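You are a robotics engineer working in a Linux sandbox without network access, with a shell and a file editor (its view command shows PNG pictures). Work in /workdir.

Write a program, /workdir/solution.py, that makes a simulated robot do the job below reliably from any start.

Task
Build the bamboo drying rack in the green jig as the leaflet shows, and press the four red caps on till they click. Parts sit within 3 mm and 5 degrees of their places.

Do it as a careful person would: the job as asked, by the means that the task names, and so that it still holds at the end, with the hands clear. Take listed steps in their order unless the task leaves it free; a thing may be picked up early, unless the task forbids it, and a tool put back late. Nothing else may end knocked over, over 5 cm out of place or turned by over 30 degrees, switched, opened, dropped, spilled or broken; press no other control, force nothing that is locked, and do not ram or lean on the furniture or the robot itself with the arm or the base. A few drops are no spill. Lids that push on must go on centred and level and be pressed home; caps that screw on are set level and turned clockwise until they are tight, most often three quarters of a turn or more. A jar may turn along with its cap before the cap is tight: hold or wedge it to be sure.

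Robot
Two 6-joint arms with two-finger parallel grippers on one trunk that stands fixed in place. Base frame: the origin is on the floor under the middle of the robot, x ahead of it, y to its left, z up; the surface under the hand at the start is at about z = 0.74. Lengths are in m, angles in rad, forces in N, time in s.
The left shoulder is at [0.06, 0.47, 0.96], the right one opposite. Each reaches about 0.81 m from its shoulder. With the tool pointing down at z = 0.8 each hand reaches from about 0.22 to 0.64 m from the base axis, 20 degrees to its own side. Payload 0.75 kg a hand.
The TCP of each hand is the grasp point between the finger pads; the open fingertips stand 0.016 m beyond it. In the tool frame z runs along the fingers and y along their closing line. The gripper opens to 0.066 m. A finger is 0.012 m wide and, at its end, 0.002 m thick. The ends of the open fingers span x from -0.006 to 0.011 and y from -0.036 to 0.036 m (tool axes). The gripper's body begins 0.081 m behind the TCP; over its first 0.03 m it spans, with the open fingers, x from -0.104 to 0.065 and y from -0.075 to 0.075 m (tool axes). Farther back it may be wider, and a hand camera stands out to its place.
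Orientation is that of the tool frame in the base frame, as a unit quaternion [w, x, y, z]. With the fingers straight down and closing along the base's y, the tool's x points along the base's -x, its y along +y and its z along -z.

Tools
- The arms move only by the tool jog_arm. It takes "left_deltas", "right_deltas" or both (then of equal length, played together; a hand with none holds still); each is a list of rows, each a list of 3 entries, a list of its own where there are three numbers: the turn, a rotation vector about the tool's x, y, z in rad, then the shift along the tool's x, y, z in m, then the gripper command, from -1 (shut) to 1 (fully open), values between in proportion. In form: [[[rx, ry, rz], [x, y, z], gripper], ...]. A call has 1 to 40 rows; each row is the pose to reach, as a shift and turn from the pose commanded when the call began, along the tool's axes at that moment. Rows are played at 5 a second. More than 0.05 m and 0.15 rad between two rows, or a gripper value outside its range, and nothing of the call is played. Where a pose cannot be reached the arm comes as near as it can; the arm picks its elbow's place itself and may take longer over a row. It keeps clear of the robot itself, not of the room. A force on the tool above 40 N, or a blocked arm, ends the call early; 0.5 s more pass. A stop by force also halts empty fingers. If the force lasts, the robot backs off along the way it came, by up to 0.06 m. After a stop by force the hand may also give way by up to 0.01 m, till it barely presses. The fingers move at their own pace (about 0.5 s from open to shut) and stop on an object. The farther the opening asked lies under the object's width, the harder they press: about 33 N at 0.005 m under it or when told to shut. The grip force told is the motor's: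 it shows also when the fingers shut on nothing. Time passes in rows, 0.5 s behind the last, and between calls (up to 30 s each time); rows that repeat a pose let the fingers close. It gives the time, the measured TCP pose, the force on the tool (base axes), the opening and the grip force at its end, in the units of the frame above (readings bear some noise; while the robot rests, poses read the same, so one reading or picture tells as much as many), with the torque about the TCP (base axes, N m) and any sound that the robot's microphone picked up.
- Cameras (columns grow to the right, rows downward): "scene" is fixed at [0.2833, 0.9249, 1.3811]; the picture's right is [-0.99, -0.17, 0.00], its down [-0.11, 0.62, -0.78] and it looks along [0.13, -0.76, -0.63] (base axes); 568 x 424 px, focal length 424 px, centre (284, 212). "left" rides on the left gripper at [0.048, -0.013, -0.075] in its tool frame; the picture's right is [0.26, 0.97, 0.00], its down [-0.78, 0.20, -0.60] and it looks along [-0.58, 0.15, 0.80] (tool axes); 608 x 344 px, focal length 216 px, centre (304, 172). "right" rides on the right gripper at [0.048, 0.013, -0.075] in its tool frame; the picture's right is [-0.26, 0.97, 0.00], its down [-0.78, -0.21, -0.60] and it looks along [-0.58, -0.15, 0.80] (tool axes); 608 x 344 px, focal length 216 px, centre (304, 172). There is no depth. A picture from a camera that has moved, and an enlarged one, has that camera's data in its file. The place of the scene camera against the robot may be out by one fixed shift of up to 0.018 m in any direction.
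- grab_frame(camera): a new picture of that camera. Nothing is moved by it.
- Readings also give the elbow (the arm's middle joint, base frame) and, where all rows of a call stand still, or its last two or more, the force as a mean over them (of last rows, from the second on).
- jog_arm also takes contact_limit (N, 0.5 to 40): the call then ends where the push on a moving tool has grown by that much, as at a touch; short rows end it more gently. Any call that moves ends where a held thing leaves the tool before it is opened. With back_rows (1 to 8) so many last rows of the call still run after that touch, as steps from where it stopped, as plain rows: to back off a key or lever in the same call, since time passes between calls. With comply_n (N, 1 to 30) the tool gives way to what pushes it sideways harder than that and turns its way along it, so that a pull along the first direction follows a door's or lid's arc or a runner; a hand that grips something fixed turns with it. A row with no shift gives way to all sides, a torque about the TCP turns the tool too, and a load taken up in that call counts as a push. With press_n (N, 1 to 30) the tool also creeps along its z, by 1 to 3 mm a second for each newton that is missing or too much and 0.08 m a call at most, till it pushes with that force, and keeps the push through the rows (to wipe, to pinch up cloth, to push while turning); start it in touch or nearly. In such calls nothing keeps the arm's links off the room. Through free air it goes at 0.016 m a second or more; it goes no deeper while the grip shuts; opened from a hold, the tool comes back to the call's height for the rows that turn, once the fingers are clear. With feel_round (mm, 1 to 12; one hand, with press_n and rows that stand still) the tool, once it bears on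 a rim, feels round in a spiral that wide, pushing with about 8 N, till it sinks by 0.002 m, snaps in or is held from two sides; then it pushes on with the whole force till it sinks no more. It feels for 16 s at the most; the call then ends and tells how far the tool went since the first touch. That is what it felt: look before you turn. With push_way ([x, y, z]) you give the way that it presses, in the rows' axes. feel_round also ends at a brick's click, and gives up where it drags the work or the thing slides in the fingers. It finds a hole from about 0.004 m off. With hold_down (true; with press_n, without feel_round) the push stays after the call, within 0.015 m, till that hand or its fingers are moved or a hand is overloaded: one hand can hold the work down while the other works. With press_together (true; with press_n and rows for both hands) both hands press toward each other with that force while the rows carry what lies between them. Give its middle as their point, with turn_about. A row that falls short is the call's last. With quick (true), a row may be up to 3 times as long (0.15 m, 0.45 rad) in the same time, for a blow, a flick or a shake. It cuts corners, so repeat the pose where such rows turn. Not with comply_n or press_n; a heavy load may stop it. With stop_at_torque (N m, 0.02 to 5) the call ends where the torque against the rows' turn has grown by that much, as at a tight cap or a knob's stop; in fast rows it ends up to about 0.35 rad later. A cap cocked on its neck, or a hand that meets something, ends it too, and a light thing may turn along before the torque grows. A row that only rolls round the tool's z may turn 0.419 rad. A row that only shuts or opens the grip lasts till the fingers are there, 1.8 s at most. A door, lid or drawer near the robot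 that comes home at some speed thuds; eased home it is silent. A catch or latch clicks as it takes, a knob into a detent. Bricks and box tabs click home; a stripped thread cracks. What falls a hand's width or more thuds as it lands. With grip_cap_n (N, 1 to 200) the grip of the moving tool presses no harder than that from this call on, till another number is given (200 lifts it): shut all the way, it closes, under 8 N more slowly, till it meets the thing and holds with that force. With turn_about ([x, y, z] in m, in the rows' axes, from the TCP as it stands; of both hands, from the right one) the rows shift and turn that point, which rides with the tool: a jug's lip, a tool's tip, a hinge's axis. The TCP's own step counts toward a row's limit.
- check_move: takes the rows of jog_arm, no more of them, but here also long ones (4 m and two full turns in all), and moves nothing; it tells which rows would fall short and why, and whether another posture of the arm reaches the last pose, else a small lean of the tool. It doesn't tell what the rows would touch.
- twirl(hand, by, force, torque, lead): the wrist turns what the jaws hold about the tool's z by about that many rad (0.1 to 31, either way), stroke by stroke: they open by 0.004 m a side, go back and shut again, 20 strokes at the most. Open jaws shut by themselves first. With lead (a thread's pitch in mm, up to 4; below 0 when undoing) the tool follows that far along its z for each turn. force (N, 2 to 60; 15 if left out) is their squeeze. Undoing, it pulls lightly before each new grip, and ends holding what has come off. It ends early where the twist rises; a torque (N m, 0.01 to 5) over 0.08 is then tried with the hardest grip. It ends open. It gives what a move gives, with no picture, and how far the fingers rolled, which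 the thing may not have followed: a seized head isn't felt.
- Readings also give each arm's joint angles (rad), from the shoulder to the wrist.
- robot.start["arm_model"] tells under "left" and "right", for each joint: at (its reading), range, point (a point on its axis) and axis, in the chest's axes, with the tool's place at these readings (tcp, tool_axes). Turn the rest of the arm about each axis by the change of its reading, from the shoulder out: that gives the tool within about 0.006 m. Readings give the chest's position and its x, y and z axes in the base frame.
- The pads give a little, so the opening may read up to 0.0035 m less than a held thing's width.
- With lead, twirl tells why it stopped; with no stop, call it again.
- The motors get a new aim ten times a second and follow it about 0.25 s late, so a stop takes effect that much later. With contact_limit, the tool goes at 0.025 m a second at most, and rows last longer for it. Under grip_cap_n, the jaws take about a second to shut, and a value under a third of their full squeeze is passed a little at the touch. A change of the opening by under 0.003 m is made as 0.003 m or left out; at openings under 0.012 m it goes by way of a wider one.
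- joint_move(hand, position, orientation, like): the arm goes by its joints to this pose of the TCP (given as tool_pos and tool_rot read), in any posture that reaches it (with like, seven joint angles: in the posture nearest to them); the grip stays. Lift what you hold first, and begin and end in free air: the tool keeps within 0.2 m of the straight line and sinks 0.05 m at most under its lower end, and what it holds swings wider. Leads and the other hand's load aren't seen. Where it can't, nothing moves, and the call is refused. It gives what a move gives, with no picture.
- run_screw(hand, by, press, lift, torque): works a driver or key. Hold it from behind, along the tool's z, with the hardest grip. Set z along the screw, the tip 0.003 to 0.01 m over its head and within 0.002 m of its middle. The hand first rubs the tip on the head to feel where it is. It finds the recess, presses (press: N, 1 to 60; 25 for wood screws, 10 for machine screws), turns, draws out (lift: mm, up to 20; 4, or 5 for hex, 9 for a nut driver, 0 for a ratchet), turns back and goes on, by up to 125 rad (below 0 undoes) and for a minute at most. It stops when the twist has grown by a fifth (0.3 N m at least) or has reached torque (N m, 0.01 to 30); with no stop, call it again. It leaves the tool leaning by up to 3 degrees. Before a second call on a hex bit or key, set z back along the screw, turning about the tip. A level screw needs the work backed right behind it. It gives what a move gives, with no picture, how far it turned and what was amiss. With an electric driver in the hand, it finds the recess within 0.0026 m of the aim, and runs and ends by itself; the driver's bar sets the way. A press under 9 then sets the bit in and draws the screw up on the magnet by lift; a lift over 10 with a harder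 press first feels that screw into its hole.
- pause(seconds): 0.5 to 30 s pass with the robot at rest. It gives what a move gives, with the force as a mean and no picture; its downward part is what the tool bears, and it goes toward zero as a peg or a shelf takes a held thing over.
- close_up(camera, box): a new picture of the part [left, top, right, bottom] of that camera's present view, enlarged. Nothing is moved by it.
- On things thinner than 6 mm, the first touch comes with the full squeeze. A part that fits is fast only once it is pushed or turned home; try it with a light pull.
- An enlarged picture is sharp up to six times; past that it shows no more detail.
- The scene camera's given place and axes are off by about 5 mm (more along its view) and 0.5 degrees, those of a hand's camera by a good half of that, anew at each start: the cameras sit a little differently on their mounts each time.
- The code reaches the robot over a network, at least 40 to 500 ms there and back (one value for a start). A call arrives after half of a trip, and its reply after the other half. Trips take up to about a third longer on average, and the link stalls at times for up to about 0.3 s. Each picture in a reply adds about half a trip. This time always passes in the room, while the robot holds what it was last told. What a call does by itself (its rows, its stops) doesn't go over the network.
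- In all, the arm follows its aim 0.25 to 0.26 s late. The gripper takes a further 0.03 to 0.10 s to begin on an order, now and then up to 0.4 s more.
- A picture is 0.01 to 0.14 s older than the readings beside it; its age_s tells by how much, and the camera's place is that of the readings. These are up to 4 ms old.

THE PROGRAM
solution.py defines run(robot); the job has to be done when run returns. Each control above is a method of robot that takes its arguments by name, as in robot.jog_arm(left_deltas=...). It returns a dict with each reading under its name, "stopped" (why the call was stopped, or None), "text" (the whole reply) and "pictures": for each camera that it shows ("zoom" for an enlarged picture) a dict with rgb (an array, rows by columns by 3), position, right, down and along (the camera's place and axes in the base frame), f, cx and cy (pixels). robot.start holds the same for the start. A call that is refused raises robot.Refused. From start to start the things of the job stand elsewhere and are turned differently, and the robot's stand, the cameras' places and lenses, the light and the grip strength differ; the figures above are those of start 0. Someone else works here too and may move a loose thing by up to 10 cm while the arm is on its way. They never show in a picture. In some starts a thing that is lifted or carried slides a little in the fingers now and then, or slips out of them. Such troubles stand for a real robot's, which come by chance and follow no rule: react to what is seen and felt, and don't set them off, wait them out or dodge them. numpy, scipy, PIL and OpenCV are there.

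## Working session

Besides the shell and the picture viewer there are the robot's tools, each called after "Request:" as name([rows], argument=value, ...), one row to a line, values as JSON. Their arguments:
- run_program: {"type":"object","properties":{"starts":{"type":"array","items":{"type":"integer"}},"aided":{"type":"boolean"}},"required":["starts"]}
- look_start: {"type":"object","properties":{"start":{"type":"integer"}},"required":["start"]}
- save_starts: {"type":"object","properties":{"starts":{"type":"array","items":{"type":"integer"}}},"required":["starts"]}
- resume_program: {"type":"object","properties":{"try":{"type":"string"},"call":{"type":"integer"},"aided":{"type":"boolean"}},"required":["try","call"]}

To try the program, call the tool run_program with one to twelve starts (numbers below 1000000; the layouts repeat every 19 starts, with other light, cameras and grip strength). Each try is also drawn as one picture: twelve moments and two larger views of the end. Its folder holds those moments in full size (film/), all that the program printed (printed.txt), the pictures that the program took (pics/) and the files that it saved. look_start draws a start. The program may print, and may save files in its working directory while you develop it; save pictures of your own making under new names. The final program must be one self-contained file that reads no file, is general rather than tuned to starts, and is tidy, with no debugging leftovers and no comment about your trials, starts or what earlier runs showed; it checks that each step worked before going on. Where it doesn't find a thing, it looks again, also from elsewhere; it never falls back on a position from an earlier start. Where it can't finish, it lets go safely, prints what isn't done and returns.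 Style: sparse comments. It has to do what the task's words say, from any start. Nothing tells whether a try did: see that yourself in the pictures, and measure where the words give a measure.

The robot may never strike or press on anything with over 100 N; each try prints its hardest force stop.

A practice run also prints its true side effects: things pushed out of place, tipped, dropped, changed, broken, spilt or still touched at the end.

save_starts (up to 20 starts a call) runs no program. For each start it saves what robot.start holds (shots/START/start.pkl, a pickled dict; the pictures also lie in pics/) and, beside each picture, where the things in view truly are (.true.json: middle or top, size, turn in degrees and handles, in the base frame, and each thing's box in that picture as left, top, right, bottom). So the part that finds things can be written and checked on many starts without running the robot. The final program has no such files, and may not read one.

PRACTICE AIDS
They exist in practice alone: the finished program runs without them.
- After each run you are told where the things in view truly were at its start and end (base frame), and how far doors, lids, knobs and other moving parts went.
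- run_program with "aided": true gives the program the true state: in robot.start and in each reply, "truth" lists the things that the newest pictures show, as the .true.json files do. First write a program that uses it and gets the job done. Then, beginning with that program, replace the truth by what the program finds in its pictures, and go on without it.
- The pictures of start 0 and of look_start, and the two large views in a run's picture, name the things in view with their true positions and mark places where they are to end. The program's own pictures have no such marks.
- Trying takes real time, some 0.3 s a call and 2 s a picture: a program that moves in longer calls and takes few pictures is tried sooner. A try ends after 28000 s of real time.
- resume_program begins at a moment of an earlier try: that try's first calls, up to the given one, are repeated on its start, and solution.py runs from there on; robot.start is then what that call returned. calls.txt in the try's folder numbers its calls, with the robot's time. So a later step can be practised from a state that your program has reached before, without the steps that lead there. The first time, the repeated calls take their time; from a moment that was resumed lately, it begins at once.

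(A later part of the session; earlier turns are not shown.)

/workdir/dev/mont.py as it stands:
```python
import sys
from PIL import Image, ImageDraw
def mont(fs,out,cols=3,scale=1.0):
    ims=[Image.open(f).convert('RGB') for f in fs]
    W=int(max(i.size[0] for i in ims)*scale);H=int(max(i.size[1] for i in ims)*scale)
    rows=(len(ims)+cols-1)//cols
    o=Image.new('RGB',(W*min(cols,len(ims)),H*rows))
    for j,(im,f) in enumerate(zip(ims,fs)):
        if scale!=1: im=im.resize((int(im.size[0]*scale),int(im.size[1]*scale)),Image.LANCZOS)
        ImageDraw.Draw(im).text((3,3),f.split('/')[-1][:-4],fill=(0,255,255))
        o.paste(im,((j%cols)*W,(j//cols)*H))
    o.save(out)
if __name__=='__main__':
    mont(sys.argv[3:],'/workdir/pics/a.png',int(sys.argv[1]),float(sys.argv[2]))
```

View /workdir/runs/073_start6019/film.png

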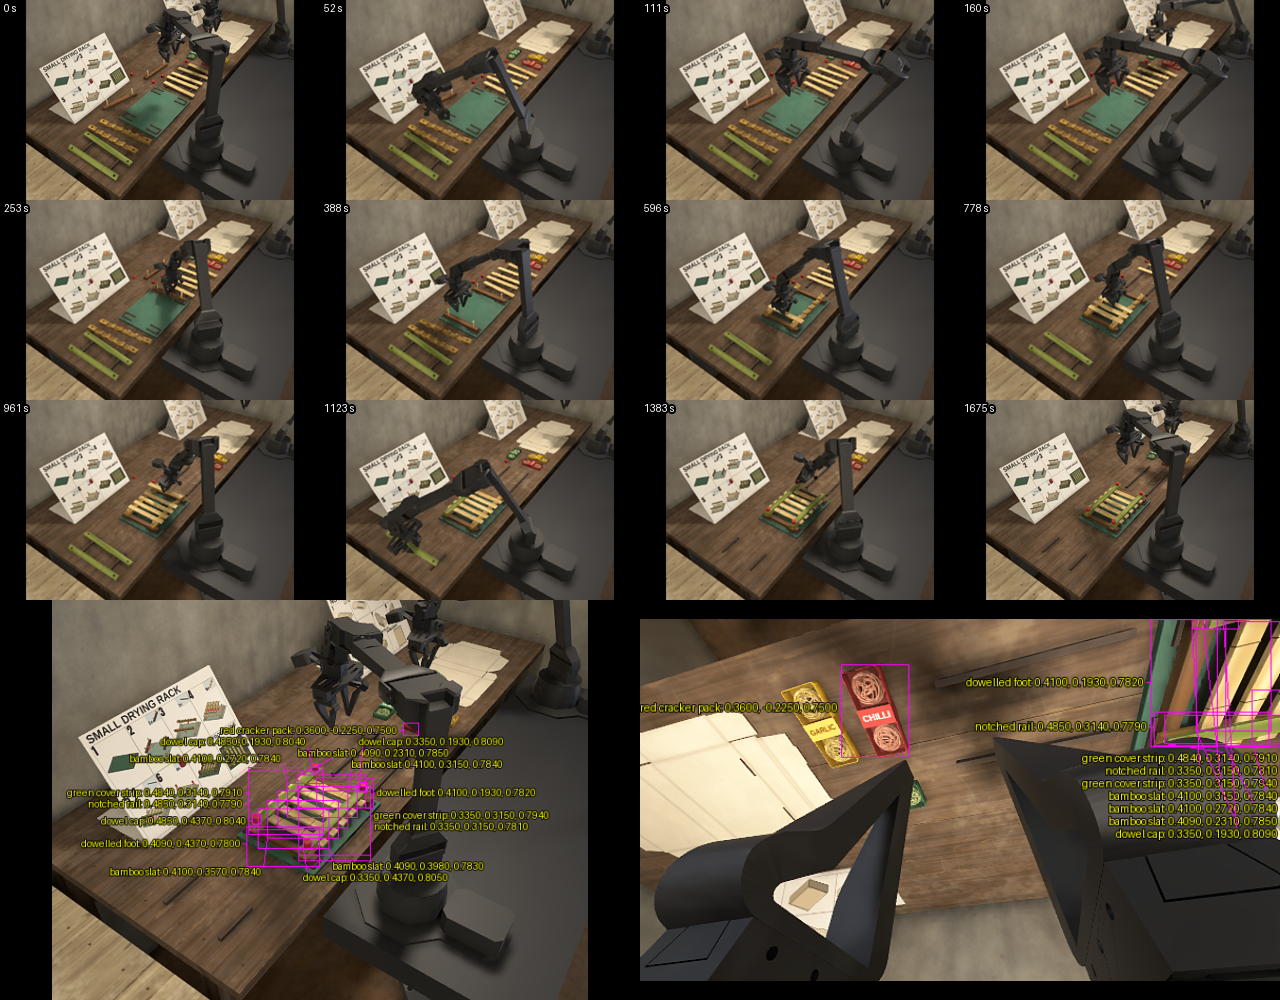

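View /workdir/runs/073_start6018/film.png

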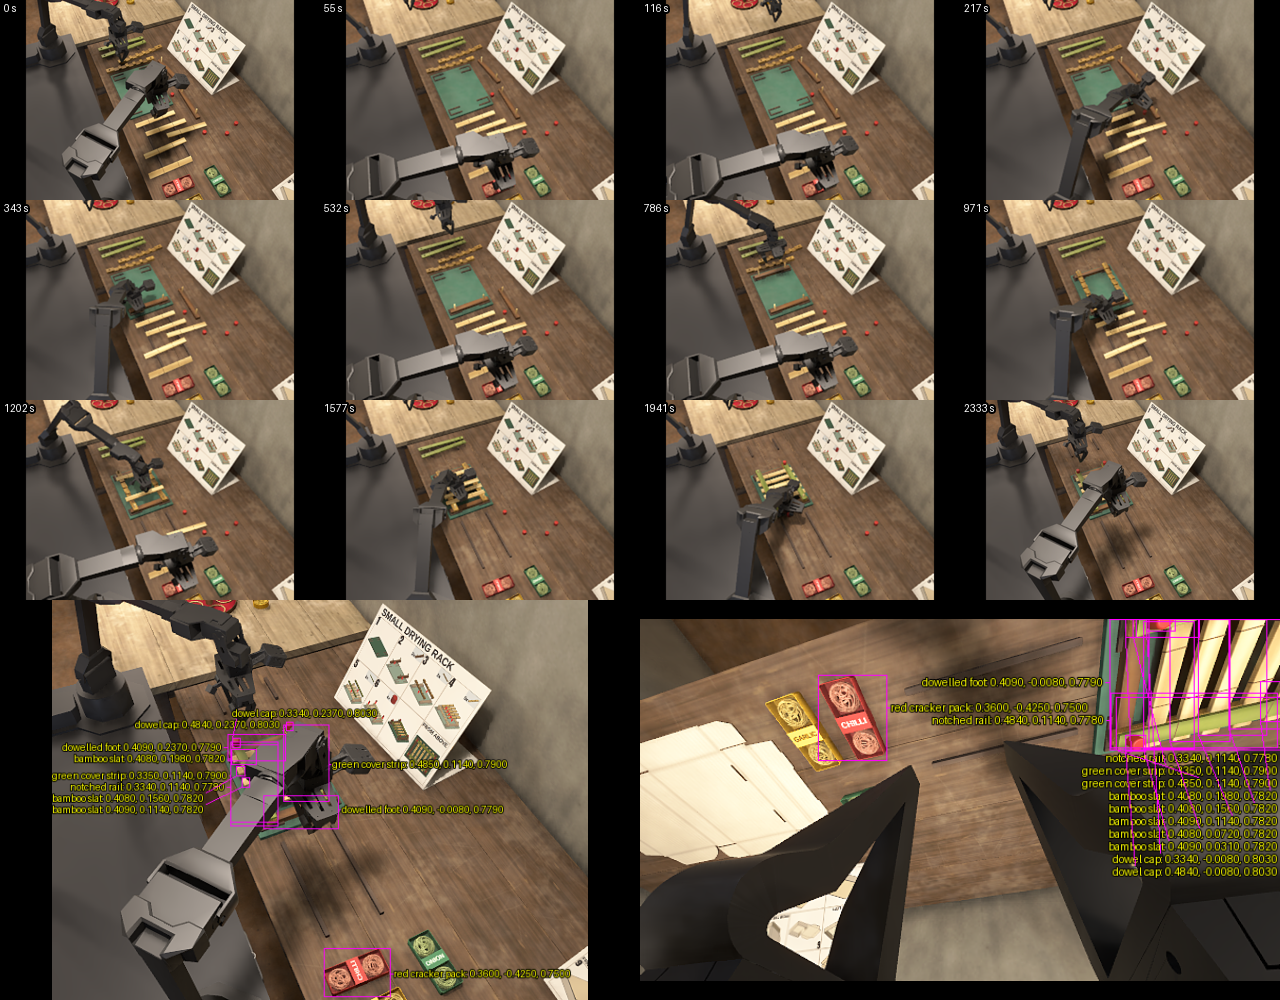

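```bash
cd /workdir && cat dev/lg.sh dev/ev.sh; cat dev/tail.py; ls runs/073_start6019/pics | grep png | sort -n | tail -70 | tr '\n' ' '; ls runs/073_start6019/pics | sort -n | tail -2; cat runs/073_start6019/pics/$(ls runs/073_start6019/pics | grep json | sort -n | tail -1)
```

```text
#!/bin/sh
# usage: lg.sh RUN [from call] [to call] [extra grep -v pattern]
f=/workdir/runs/$1/log.txt
awk -v a=${2:-0} -v b=${3:-99999} '{n=substr($2,2)+0; if(n>=a&&n<=b) print}' $f | grep -v "${4:-  lower}" | awk '{ if($3=="confirm"){buf[n++]=$0} else { if($3!="SURVEY") for(i=0;i<n;i++) print buf[i]; n=0; print } }' | sed 's/^ *[0-9.]* //; s/  */ /g; s/\[ /[/g; s/\["\(left\|right\) joints allow.*//' | cut -c1-170
#!/bin/sh
# unusual events of runs
for r in "$@"; do echo "== $r"; /workdir/dev/lg.sh $r 0 9000 | grep -E "PRINT|VERIFY .* False|LOOSE (10|5)|TEXT stopped|SURVEY|press .*gap 0.0 $" | sed "s/SURVEY {.*'foot': \(.\), 'rail': \(.\), 'slat': \(.\), 'cover': \(.\), 'cap': \(.\)}/SURVEY \1\2\3\4\5/; s/the commanded.*//; s/ roll.*pitch.*//; s/ mm .* deg//" | cut -c1-100 | awk '{printf "%s | ", $0} END{print ""}'
awk '/ anchor /{a++} /PECK .* stirred/{n++} /PECK .* in left/{printf "%s%d ", substr($4,1,2), n; n=0} END{print ""}' /workdir/runs/$r/log.txt; done


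import pickle, time, traceback, sys
np.set_printoptions(precision=1,suppress=True,linewidth=200)
DBG=dict(t=0,n=0,views=[],fits=[],stop=None)
JIG.name='jig'
for _k,_s in SHAPES.items(): _s.name=_k
def log(*a):
    DBG.setdefault('f',open('log.txt','a')).write('%6.1f #%d '%(DBG['t'],DBG['n'])+' '.join(str(x) for x in a)+'\n'); DBG['f'].flush()
def six(T):
    v=untwist(T); return '%s mm %s deg'%(v[:3]*1e3,v[3:]/DEG)
def where(T): return '%s yaw %.1f roll %.1f pitch %.1f'%(T[:3,3]*1e3,heading(T)/DEG,roll_of(T)/DEG,np.arcsin(T[2,0])/DEG)
KIND={'dowelled foot':'foot','notched rail':'rail','green cover strip':'cover','bamboo slat':'slat','dowel cap':'cap'}
def compare(what,part,T):
    if not DBG.get('truth'): return
    c=apply(T,[0,0,{'foot':.027}.get(part.kind,part.shape.height/2)])
    DBG.setdefault('cmp',[]).append((DBG['n'],what,part.kind,c,heading(T),[(t['centre'],t['yaw']) for t in DBG['truth'] if KIND.get(t['name'])==part.kind]))
def trace(kind,*a):
    if kind=='view':
        a[0].n=DBG['n']; DBG['views'].append(a[0])
    elif kind=='fit':
        f=a[0]; f.id=len(DBG['fits'])
        DBG['fits'].append(dict(T=f.T,share=f.share,pieces=[(s.name,o) for s,o in a[1]],views=[(v.n,v.T,v.f,v.centre) for v in a[2]],matches=[m[1].astype(np.float32) for m in a[3]],errors=a[4]))
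    elif kind=='jog':
        r=a[1]; DBG['t']=r['t']
        extra=[l for l in r['text'].splitlines() if not l.startswith(('left_','right_','chest','t:'))]
        if r['stopped'] or any('sound' in l or 'click' in l or 'thud' in l or 'hear' in l for l in extra): log('TEXT',r['stopped'],extra)
    elif kind in('played','short'):
        arm,r,path=a; DBG.setdefault('joints',[]).append((DBG['n'],arm.hand,arm.solve(arm.command,arm.q)[0],arm.q,arm.trail.copy(),arm.load(arm.q),arm.gap,sys._getframe(2).f_code.co_name+'/'+sys._getframe(3).f_code.co_name+'/'+sys._getframe(4).f_code.co_name,arm.tool)); d=untwist(inv(arm.command)@arm.fk(arm.q))
        if kind=='short' or (norm(d[:3])>0.03 and len(path)>3) or norm(d[3:])>0.08:
            log('OFF',arm.hand,six(inv(arm.command)@arm.fk(arm.q)),'q',arm.q.round(2).tolist(),'rows',len(path),[l for l in r['text'].splitlines() if not l.startswith(('left_','right_','chest','t:'))])
            DBG.setdefault('paths',{})[DBG['n']]=path
    elif kind=='adjust':
        e,r=a
        if len(e.sightings)>19: log('adjust',len(e.sightings),'cost %.0f'%r.cost,where(e.jig),*[(x.cal[:6]/DEG) for x in e.arms.values()])
    elif kind=='tips': log('tips',a[0]*1e3,len(a[1].fun),'%.2f'%np.median(abs(a[1].fun)))
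    elif kind=='confirm': log('confirm',a[0],'fit',a[1].id,where(a[1].T),'share %.2f shown %.2f colour %.2f'%(a[1].share,a[2],a[3]))
    elif kind=='spot': log('spot %.2f'%a[0],where(a[1]))
    elif kind=='slid':
        b=max([f for f in a[1] if f.support>a[0].support],key=lambda f:f.share,default=None)
        if b: log('slid %.2f/%d > %.2f/%d @%.0f fit %d'%(a[0].share,a[0].support,b.share,b.support,(inv(a[0].T)@b.T)[0,3]*1e3,b.id))
    elif kind=='hollow': log('  hollow %.0f %.0f'%a)
    elif kind=='survey': log('SURVEY',{k:len(a[0].loose(k)) for k in SHAPES})
    elif kind=='lower': log('  lower',a[1]*1e3,(a[2]/DEG).round(2).tolist(),'lag %.1f free %.1f'%(a[0].lag*1e3,a[3]),'F',a[0].force)
    elif kind=='wiggle': log('  wiggle',a[2]*1e3,six(inv(a[1])@a[0].tool),'lag %.1f'%(a[0].lag*1e3))
    elif kind=='slide': log('  slide',(a[0].tool[:3,3]-a[1][:3,3])*1e3,rotvec(a[0].tool[:3,:3]@a[1][:3,:3].T)/DEG,'lag %.1f'%(a[0].lag*1e3),'F',a[0].force)
    elif kind=='seated': log('seated',a[1].kind,where(inv(a[2])@a[1].T),'lag %.1f'%(a[0].lag*1e3))
    elif kind=='peck': log('PECK',a[0],a[1],'left %.1f'%(a[2]*1e3))
    elif kind=='press': log('  press',(a[0].tool[:3,3]-a[1][:3,3])*1e3,'lag %.1f'%(a[0].lag*1e3),'F',a[0].force,'gap %.1f'%(a[0].gap*1e3),a[0].heard)
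    elif kind=='pregrasp': log('pregrasp fit',a[1].id,six(inv(a[0].T)@a[1].T),'share %.2f shown %.2f colour %.2f'%(a[1].share,a[2],a[3]))
    elif kind=='picked': log('picked',a[1].kind,'gap %.1f'%(a[0].gap*1e3))
    elif kind=='in_hand': log(a[0],'fit',a[1].id,six(inv(a[2])@a[1].T),'share %.2f n %d'%(a[1].share,a[1].support))
    elif kind=='anchor':
        log('anchor',six(inv(a[1])@a[0]@a[1])); compare('sight',a[2],inv(a[0]@a[1])@a[3])
    elif kind=='verify':
        log('VERIFY',a[1].kind,a[1].placed,where(inv(a[0].jig@a[2])@a[1].T)); compare('verify',a[1],inv(a[0].jig)@a[1].T)
    elif kind=='way':
        w=a[1]
        if w: log('WAY',a[2],a[0].kind,where(a[0].T),w.arm.hand,'cost %.1f'%w.cost,'lean %.0f'%(np.arccos(-w.grip[2,2])/DEG),'at',w.grip[:3,3]*1e3,'open',w.opening,'->',where(w.end))
_print=print
def print(*a):
    log('PRINT',*a); _print('%.0f'%DBG['t'],*a)
class Counting:
    def __init__(s,r):
        s.r=r; s.start=r.start; s.Refused=r.Refused
        if not all(h in r.start.get('pictures',{}) for h in HANDS):
            Eyes.spot_jig=lambda self,view:(0.9,self.jig if self.jig is not None else shift(*JIG_AT,0.752))
            init=Fit.__init__
            def with_feet(self,shape,guess,views,spread,*a,**k):
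                if spread is FREE_SPREAD: k['riders']=[(SHAPES[n],guess@S) for n,S in SEATS[:2]]
                init(self,shape,guess,views,spread,*a,**k)
            Fit.__init__=with_feet
            s.start=dict(r.start); s.start.update({k:v for k,v in r.pause(seconds=0.5).items() if k.startswith(HANDS)}); s.start['pictures']={}
            for h in HANDS:
                p=dict(next(iter(r.grab_frame(camera=h)['pictures'].values()))); m=s.start['arm_model'][h]
                chest=pose(np.array(s.start['chest axes']).T,s.start['chest position'])
                T=chest@pose(np.array(m['tool_axes']).T,m['tcp'])@inv(pose(quat_matrix(s.start[h+'_tool_rot']),s.start[h+'_tool_pos']))@camera_pose(p)
                p.update(position=T[:3,3],right=T[:3,0],down=T[:3,1],along=T[:3,2]); s.start['pictures'][h]=p
    def __getattr__(s,k):
        def f(**kw):
            DBG['n']+=1
            if DBG['n']>LIMIT: raise SystemExit
            r=getattr(s.r,k)(**kw)
            if r.get('truth'):
                DBG['truth']=r['truth']; DBG.setdefault('truths',{})[DBG['n']]=[(t['name'],t['centre'],t.get('yaw'),t.get('tilt')) for t in r['truth']]
            return r
        return f
JIG_AT=(0.41,0.215)
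LIMIT=2500
_run=run
def run(robot):
    t0=time.process_time()
    try: _run(Counting(robot))
    except SystemExit: _print('call limit')
    except Exception: _print(traceback.format_exc()[-900:])
    _print('cpu %.0f'%(time.process_time()-t0))
    pickle.dump(dict(joints=DBG.get('joints'),cmp=DBG.get('cmp'),truths=DBG.get('truths'),paths=DBG.get('paths'),fits=DBG['fits'],views={v.n:dict(f=v.f,centre=v.centre,T=v.T,gap=getattr(v,'gap',0),hand=v.arm.hand if v.arm else None,tint=v.arm.tint if v.arm else None,lens=v.arm.lens() if v.arm else None) for v in DBG['views']}),open('dbg.pkl','wb'))
913_zoom.png 915_left.png 916_zoom.png 925_left.png 926_zoom.png 933_left.png 934_zoom.png 941_zoom.png 943_zoom.png 945_left.png 958_left.png 963_left.png 964_zoom.png 966_left.png 967_zoom.png 977_left.png 978_zoom.png 985_left.png 986_zoom.png 995_left.png 996_zoom.png 1010_left.png 1012_zoom.png 1014_zoom.png 1016_left.png 1018_zoom.png 1020_zoom.png 1022_zoom.png 1024_zoom.png 1026_zoom.png 1028_zoom.png 1031_zoom.png 1033_zoom.png 1036_zoom.png 1038_zoom.png 1040_zoom.png 1043_zoom.png 1045_zoom.png 1047_zoom.png 1049_zoom.png 1051_left.png 1060_left.png 1065_left.png 1066_zoom.png 1068_left.png 1069_zoom.png 1079_left.png 1080_zoom.png 1088_left.png 1089_zoom.png 1097_zoom.png 1099_zoom.png 1101_right.png 1115_right.png 1120_right.png 1121_zoom.png 1123_right.png 1124_zoom.png 1134_right.png 1135_zoom.png 1139_right.png 1140_zoom.png 1150_left.png 1152_zoom.png 1154_zoom.png 1156_left.png 1158_zoom.png 1160_zoom.png 1162_zoom.png 1164_zoom.png 1164_zoom.json
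1164_zoom.png
{"position": [0.4194, 0.3458, 0.9339], "right": [0.9807, 0.1836, -0.0669], "down": [0.1829, -0.7426, 0.6442], "along": [0.0686, -0.644, -0.7619], "f": 402.2, "cx": 345.8, "cy": 319.8, "age_s": 0.041}
```

```bash
cd /workdir && cat dev/src/g_bench.py
```

```text
LOOK_TURNS = [(yaw, lean) for yaw in np.arange(-12, 12) * np.pi / 12 for lean in np.arange(-0.3, 0.65, 0.15)]
LOOK_ROTATIONS = np.array([tool_turn(*turn) for turn in LOOK_TURNS])
LOOK_SIGHTS = unit(np.array([(x, y, 1) for x in (-0.15, -0.3, -0.5, -0.8) for y in (-0.4, 0, 0.4)]))


class Bench(Eyes):
    """Keeps track of the parts."""

    def __init__(self, robot):
        super().__init__(robot)
        self.parts = []
        self.bearers = {}
        self.views = []
        self.missed = []

    @property
    def clear_height(self):
        return self.table + 0.125

    def things(self, *without):
        return [(JIG, self.jig)] + [(part.shape, part.T) for part in self.parts if part not in without]

    def placed(self, kind):
        return [part for part in self.parts if part.kind == kind and part.placed]

    def loose(self, kind):
        return [part for part in self.parts if part.kind == kind and not part.placed]

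    def on_jig(self, T):
        return (np.abs(apply(inv(self.jig), T[:3, 3])) < JIG.bounds[1])[:2].all()

    def lookout(self, arm, points, side, distance, yaw, earlier):
        """The best tool pose to see the points from: about that far to that side, and away from the earlier views."""
        first, lens = self.robot.start["pictures"][arm.hand], arm.lens()
        centre, size = np.array([first["cx"], first["cy"]]), np.array(first["rgb"].shape[1::-1])
        free = unhidden(lens, OPEN, first["f"], centre, size)
        turn, sight, far = (a.ravel() for a in np.meshgrid(np.arange(len(LOOK_TURNS)), np.arange(len(LOOK_SIGHTS)),
                                                           [0.85, 1, 1.2, 1.5, 1.9]))
        T = np.tile(np.eye(4), (len(turn), 1, 1))
        T[:, :3, :3] = R = LOOK_ROTATIONS[turn]
        back = -np.einsum("nij,nj->ni", R, LOOK_SIGHTS[sight])
        T[:, :3, 3] = p = points.mean(0) + back * distance * far[:, None] - R @ lens[:3, 3]
        effort = arm.effort(T)
        fine = np.isfinite(effort) & (p[:, 2] > self.table + 0.115) & (arm.side * p[:, 1] > -0.2)
        fine &= (p[:, 0] > 0.18) & (p[:, 0] < self.jig[0, 3] + 0.2)
        T, turn, back, far, effort = T[fine], turn[fine], back[fine], far[fine], effort[fine]
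        X = apply(inv(lens), (points - T[:, None, :3, 3]) @ T[:, :3, :3])
        uv = (first["f"] * X[..., :2] / np.maximum(X[..., 2:], 1e-3) + centre).astype(int)
        inside = ((uv > 8) & (uv < size - 8)).all(-1)
        uv *= inside[..., None]
        shown = (inside & (free[uv[..., 1], uv[..., 0]] > 0)).mean(1)
        yaws, leans = np.array(LOOK_TURNS)[turn].T
        cost = 1.2 * np.log(far) + 2 * norm(back - unit(np.array(side)), axis=1) - 5 * shown + 0.1 * effort
        cost += 0.25 * np.abs(wrap(yaws - yaw)) + 0.2 * np.abs(leans)
        for view in earlier:
            cost += 3 * np.exp(-(norm(back - unit(view.T[:3, 3] - points.mean(0)), axis=1) / 0.3) ** 2)
        for i in np.argsort(cost)[:200]:
            if arm.posture(T[i]) is not None:
                return T[i]
        raise Trouble("a place is out of sight")

    def look(self, arm, points, side=(0, 0, 1), distance=0.22, yaw=None, earlier=()):
        self.take_over(arm)
        goal = self.lookout(arm, points, side, distance, heading(arm.tool) + np.pi if yaw is None else yaw, earlier)
        arm.opening = OPEN
        self.travel(arm, goal, self.clear_height)
        return self.frame(arm, points, 22)

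    def look_twice(self, arm, points, across, distance, yaw=None):
        first = self.look(arm, points, [0, 0, 1] - 0.35 * across, distance, yaw)
        return [first, self.look(arm, points, [0, 0, 1] + 0.35 * across, distance, yaw, [first])]

    def look_down(self, x, y, half, arm=None):
        arm = arm or self.arms["left" if y > 0 else "right"]
        steps = np.linspace(-half, half, 6)
        points = np.array([(x + dx, y + dy, self.table + 0.01) for dx in steps for dy in steps])
        return self.look(arm, points, distance=2.4 * half, yaw=0)

    def scan(self, wide):
        """Pictures of the whole table and their chart; places that the fingers hid are looked at again."""
        x, y = self.jig[:2, 3]
        columns = np.array([0.56, 0.33, 0.11, -0.11, -0.33, -0.56] if wide else [0.44, 0.22, 0, -0.22, -0.44])
        rows = (-0.07, 0.08, 0.23) if wide else (-0.01, 0.2)
        views = [self.look_down(x + dx, y + dy, 0.14)
                 for i, dy in enumerate(columns) for dx in rows[::(-1) ** i]]
        chart = Chart((x - 0.24, y - 0.68), (0.64, 1.32), self.table + 0.014, 0.003)
        for view in views:
            chart.add(view)
        wanted = (np.abs(chart.points[..., :2] - [x + 0.09, y]) < [0.21, 0.52]).all(-1)
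        for _ in range(4):
            blind = cv2.blur((wanted & (chart.weight < 0.05)).astype(np.float32), (15, 15))
            if blind.max() < 0.05:
                break
            spot = chart.points.reshape(-1, 3)[blind.argmax()]
            wanted &= norm(chart.points - spot, axis=-1) > 0.04
            with suppress(Trouble):
                views.append(self.look_down(*spot[:2], 0.08))
                chart.add(views[-1])
        return views, chart

    def misses(self, part):
        """How often a close look has found no such part at that place on the table."""
        return sum(kind == part.kind and overlap(T, part.T, kind) and not self.on_jig(T) for kind, T in self.missed)

    def list_parts(self, kind, guesses, views, most_misses):
        """Adds the parts that the views bear out; those that lie tipped, or where none was found before, come last."""
        def suspicion(part):
            return abs(quarters(part.T)) + 2 * self.misses(part)

        wanted = COUNTS[kind] - len(self.placed(kind))
        for guess in guesses:
            if sum(not suspicion(part) for part in self.loose(kind)) == wanted:
                break
            known = self.placed(kind) + self.loose(kind)
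            beyond = guess[0, 3] > self.jig[0, 3] + (0.24 if kind == "slat" else 0.38)
            if beyond or any(overlap(part.T, guess, kind) for part in known):
                continue
            T = confirm(kind, guess, views, self.things(), 1 * MM, (4 if kind in THIN else 1.5) * MM)
            if T is None or any(overlap(part.T, T, kind) for part in known) or self.misses(Part(kind, T)) > most_misses:
                continue
            if kind != "slat" or self.on_jig(T) or stands_out(views, SHAPES[kind], T, self.things()):
                self.parts.append(Part(kind, T))
        for part in sorted(self.loose(kind), key=suspicion)[wanted:]:
            self.parts.remove(part)

    def caps_on_rack(self, views):
        chart = Chart(self.jig[:2, 3] - [0.13, 0.17], (0.26, 0.34), self.jig[2, 3] + 0.05, 0.003)
        for view in views:
            chart.add(view)
        rack = self.things(*self.placed("foot"))
        return [settled(SHAPES["cap"], T, rack) for T in candidates(chart, "cap", self.table)]

    def survey(self, wide=False, expected=()):
        """Lists the loose parts anew."""
        views, chart = self.scan(wide)
        expected = list(expected) + [(part.kind, part.T) for part in self.parts if not part.placed]
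        self.parts = [part for part in self.parts if part.placed]
        for kind, shape in SHAPES.items():
            guesses = [T for name, T in expected if name == kind]
            guesses += [settled(shape, T, self.things()) for T in candidates(chart, kind, self.table)]
            guesses += self.caps_on_rack(views) if kind == "cap" and self.placed("slat") else []
            self.list_parts(kind, guesses, views, np.inf if wide else 1)
        for kind in THIN:
            level = [part.T for part in self.loose(kind) if (np.abs(part.T[2, :2]) < [0.03, 0.1]).all()]
            self.bearers.setdefault(kind, [T for T in level if T[2, 3] > self.table + 0.008])
        trace("survey", self, chart, views)

    def views_of(self, arm, part, yaw=None):
        shape = part.shape
        points = apply(part.T, np.vstack([shape.core, shape.pegs, shape.bounds, shape.bounds * [1, -1, 1]]))
        across = unit(np.cross([0, 0, 1], part.T[:3, 0]))
        if part.kind == "cap":
            points = part.middle + 0.025 * np.array([(1, 0, 0), (-1, 0, 0), (0, 1, 0), (0, -1, 0), (0, 0, 0)])
        if part.kind == "cap" and quarters(part.T) % 2 == 0:
            across = unit(np.cross([0, 0, 1], part.middle - arm.shoulder))
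        self.views = self.look_twice(arm, points, across, 0.2 if shape.length < 0.25 else 0.23, yaw)
        return self.views

    def measure(self, part, views, *guesses, slack=MM):
        for guess in (part.T, *guesses):
            T = confirm(part.kind, guess, views, self.things(part), slack, (1.5 if part.kind == "cap" else 4) * MM)
            if T is not None:
                part.T = T
                return
        self.missed.append((part.kind, part.T))
        raise Trouble(f"a {part.kind} is not where it was expected")

    def anchor(self, view, *without, held=()):
        """The small shift by which the jig and the rack lie off in this view; the view is corrected by it."""
        riders = [(part.shape, part.T) for part in self.parts if part.placed and part not in without]
        hiding = [(part.shape, part.T) for part in self.parts if not part.placed or part in without] + list(held)
        spread = np.r_[[1.5 * MM] * 3, [0.15 * DEG] * 3]
        fit = Fit(JIG, self.jig, [view], spread, nearby(hiding, self.jig), (4, 2, 1), riders=riders)
        off = fit.T @ inv(self.jig)
        view.T = inv(off) @ view.T
        return off
```

```bash
cd /workdir && P=runs/073_start6019/pics; python dev/mont.py 4 0.55 $P/963_left.png $P/966_left.png $P/977_left.png $P/985_left.png $P/964_zoom.png $P/967_zoom.png $P/978_zoom.png $P/986_zoom.png $P/995_left.png $P/996_zoom.png $P/1010_left.png $P/1012_zoom.png; for n in 963_left 966_left 977_left 985_left 995_left 1010_left; do cat $P/$n.json; echo; done; grep -n "" runs/073_start6019/calls.txt | sed -n 895,955p | cut -d: -f2 | tr '\n' ';'
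```

```text
{"position": [0.4143, 0.164, 0.8936], "right": [-0.4006, 0.9141, -0.0621], "down": [0.1411, 0.1286, 0.9816], "along": [0.9053, 0.3845, -0.1804], "f": 216.3, "cx": 304.0, "cy": 172.0, "age_s": 0.047}
{"position": [0.416, 0.1612, 0.8749], "right": [-0.3974, 0.9125, -0.0968], "down": [0.1163, 0.1547, 0.9811], "along": [0.9103, 0.3786, -0.1677], "f": 216.3, "cx": 304.0, "cy": 172.0, "age_s": 0.017}
{"position": [0.4125, 0.1611, 0.8484], "right": [-0.4002, 0.9112, -0.0974], "down": [0.1315, 0.1622, 0.978], "along": [0.9069, 0.3785, -0.1848], "f": 216.3, "cx": 304.0, "cy": 172.0, "age_s": 0.038}
{"position": [0.4138, 0.1597, 0.8415], "right": [-0.3918, 0.915, -0.0961], "down": [0.1171, 0.1532, 0.9812], "along": [0.9126, 0.3731, -0.1672], "f": 216.3, "cx": 304.0, "cy": 172.0, "age_s": 0.018}
{"position": [0.4348, 0.1717, 0.8801], "right": [-0.4238, 0.9058, 0.001], "down": [0.42, 0.1955, 0.8862], "along": [0.8025, 0.3761, -0.4632], "f": 216.3, "cx": 304.0, "cy": 172.0, "age_s": 0.029}
{"position": [0.3663, 0.182, 0.9383], "right": [-0.413, 0.8979, 0.1522], "down": [0.8733, 0.3432, 0.3458], "along": [0.2583, 0.2758, -0.9259], "f": 216.3, "cx": 304.0, "cy": 172.0, "age_s": 0.037}
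895 1363.6 s jog_arm;896 1364.6 s jog_arm;897 1364.8 s grab_frame;898 1367.0 s jog_arm;899 1368.3 s jog_arm;900 1370.5 s jog_arm;901 1373.1 s jog_arm;902 1373.3 s grab_frame;903 1373.8 s close_up;904 1375.7 s jog_arm;905 1375.9 s grab_frame;906 1376.4 s close_up;907 1378.2 s jog_arm;908 1379.1 s jog_arm;909 1380.1 s jog_arm;910 1381.0 s jog_arm;911 1382.0 s jog_arm;912 1382.9 s jog_arm;913 1384.1 s jog_arm;914 1386.6 s jog_arm;915 1386.9 s grab_frame;916 1387.5 s close_up;917 1389.0 s jog_arm;918 1390.0 s jog_arm;919 1390.9 s jog_arm;920 1392.0 s jog_arm;921 1393.0 s jog_arm;922 1394.3 s jog_arm;923 1394.6 s grab_frame;924 1395.2 s close_up;925 1396.7 s jog_arm;926 1397.7 s jog_arm;927 1398.6 s jog_arm;928 1399.6 s jog_arm;929 1400.5 s jog_arm;930 1401.5 s jog_arm;931 1402.4 s jog_arm;932 1405.2 s jog_arm;933 1405.4 s grab_frame;934 1406.0 s close_up;935 1410.5 s jog_arm;936 1411.5 s jog_arm;937 1412.4 s jog_arm;938 1413.4 s jog_arm;939 1414.3 s jog_arm;940 1415.3 s jog_arm;941 1416.3 s jog_arm;942 1417.2 s jog_arm;943 1418.2 s jog_arm;944 1419.8 s jog_arm;945 1422.1 s jog_arm;946 1425.5 s jog_arm;947 1425.7 s grab_frame;948 1430.1 s jog_arm;949 1430.3 s close_up;950 1432.2 s jog_arm;951 1432.5 s close_up;952 1436.6 s jog_arm;953 1436.8 s grab_frame;954 1442.0 s jog_arm;955 1442.2 s close_up;
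```

View /workdir/pics/a.png

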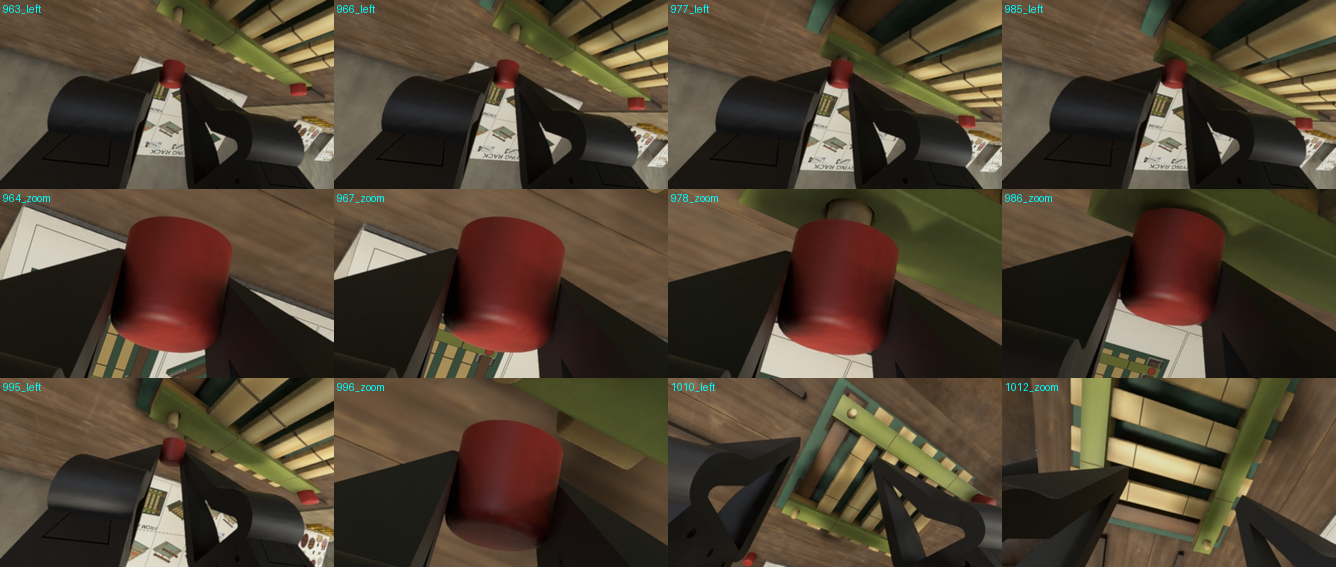

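```bash
cd /workdir && P=runs/073_start6019/pics; python dev/mont.py 4 0.55 $P/1014_zoom.png $P/1016_left.png $P/1065_left.png $P/1068_left.png $P/1079_left.png $P/1080_zoom.png $P/1088_left.png $P/1089_zoom.png $P/1120_right.png $P/1123_right.png $P/1134_right.png $P/1135_zoom.png $P/1139_right.png $P/1140_zoom.png $P/1150_left.png $P/1152_zoom.png;  for n in 1065_left 1088_left 1120_right 1134_right 1139_right; do cat $P/$n.json | cut -c1-45; echo; done; grep -n "" runs/073_start6019/calls.txt | sed -n 1035,1101p | cut -d: -f2 | tr '\n' ';'
```

```text
{"position": [0.454, 0.2712, 0.8924], "right"

{"position": [0.4519, 0.2696, 0.8395], "right

{"position": [0.2903, 0.1148, 0.9046], "right

{"position": [0.2925, 0.1144, 0.851], "right"

{"position": [0.2922, 0.1177, 0.8495], "right

1035 1564.5 s jog_arm;1036 1564.7 s grab_frame;1037 1565.8 s jog_arm;1038 1566.8 s jog_arm;1039 1567.8 s jog_arm;1040 1568.8 s jog_arm;1041 1569.8 s jog_arm;1042 1570.7 s jog_arm;1043 1571.7 s jog_arm;1044 1572.6 s jog_arm;1045 1573.6 s jog_arm;1046 1574.5 s jog_arm;1047 1575.5 s jog_arm;1048 1576.4 s jog_arm;1049 1577.4 s jog_arm;1050 1577.6 s grab_frame;1051 1579.3 s jog_arm;1052 1580.7 s jog_arm;1053 1582.9 s jog_arm;1054 1586.8 s jog_arm;1055 1587.1 s grab_frame;1056 1587.5 s close_up;1057 1589.7 s jog_arm;1058 1589.9 s grab_frame;1059 1590.4 s close_up;1060 1592.0 s jog_arm;1061 1593.1 s jog_arm;1062 1594.2 s jog_arm;1063 1595.1 s jog_arm;1064 1596.1 s jog_arm;1065 1597.1 s jog_arm;1066 1598.3 s jog_arm;1067 1600.8 s jog_arm;1068 1603.4 s jog_arm;1069 1603.6 s grab_frame;1070 1604.0 s close_up;1071 1605.5 s jog_arm;1072 1606.5 s jog_arm;1073 1608.0 s jog_arm;1074 1608.2 s grab_frame;1075 1608.7 s close_up;1076 1612.2 s jog_arm;1077 1615.5 s jog_arm;1078 1617.0 s jog_arm;1079 1618.5 s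 jog_arm;1080 1619.9 s jog_arm;1081 1621.2 s jog_arm;1082 1628.2 s jog_arm;1083 1632.0 s jog_arm;1084 1632.3 s grab_frame;1085 1636.3 s jog_arm;1086 1636.6 s close_up;1087 1638.5 s jog_arm;1088 1638.8 s close_up;1089 1642.9 s jog_arm;1090 1643.2 s grab_frame;1091 1650.9 s jog_arm;1092 1651.2 s close_up;1093 1655.7 s jog_arm;1094 1656.0 s close_up;1095 1660.0 s jog_arm;1096 1660.2 s close_up;1097 1662.3 s jog_arm;1098 1662.6 s close_up;1099 1668.1 s jog_arm;1100 1670.9 s jog_arm;1101 1674.8 s jog_arm;
```

View /workdir/pics/a.png

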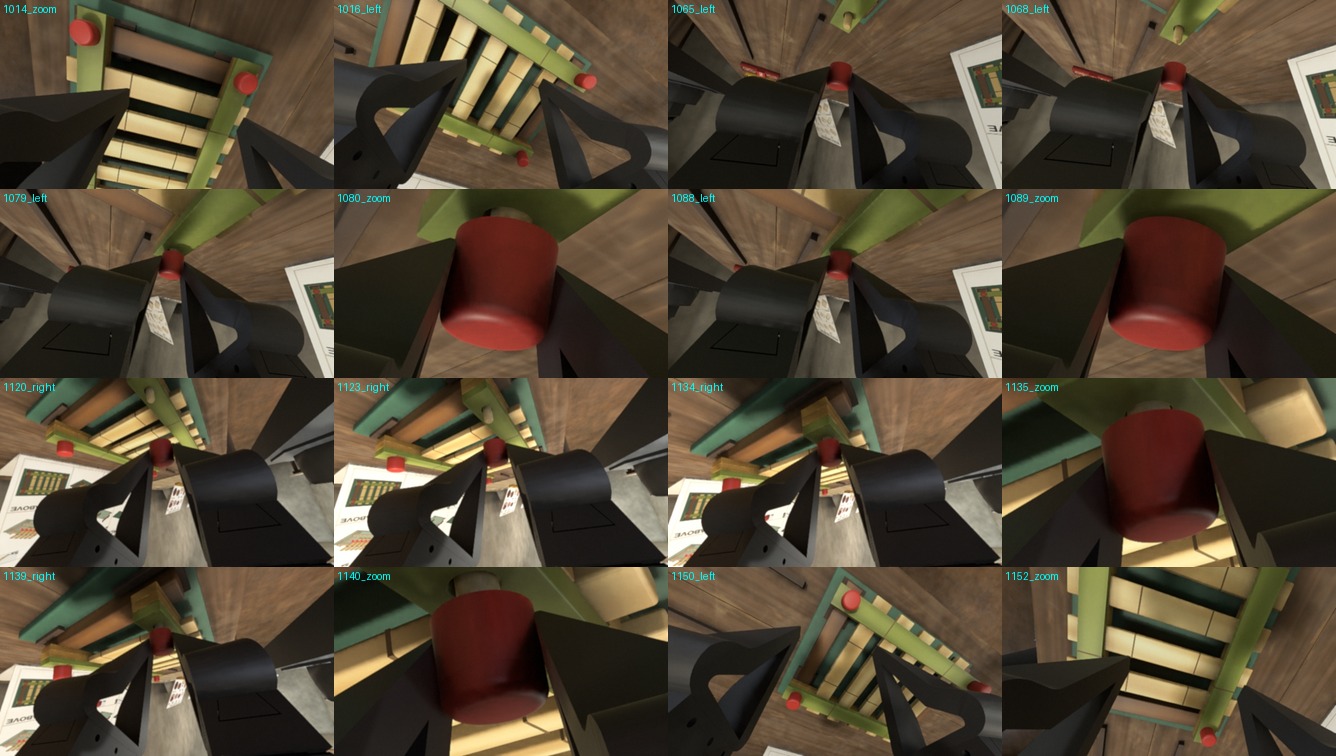

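```bash
cd /workdir && P=runs/073_start6019/pics; python dev/mont.py 2 1.15 $P/1123_right.png $P/1134_right.png $P/1139_right.png $P/1150_left.png $P/1010_left.png $P/995_left.png
```

```text
(no output)
```

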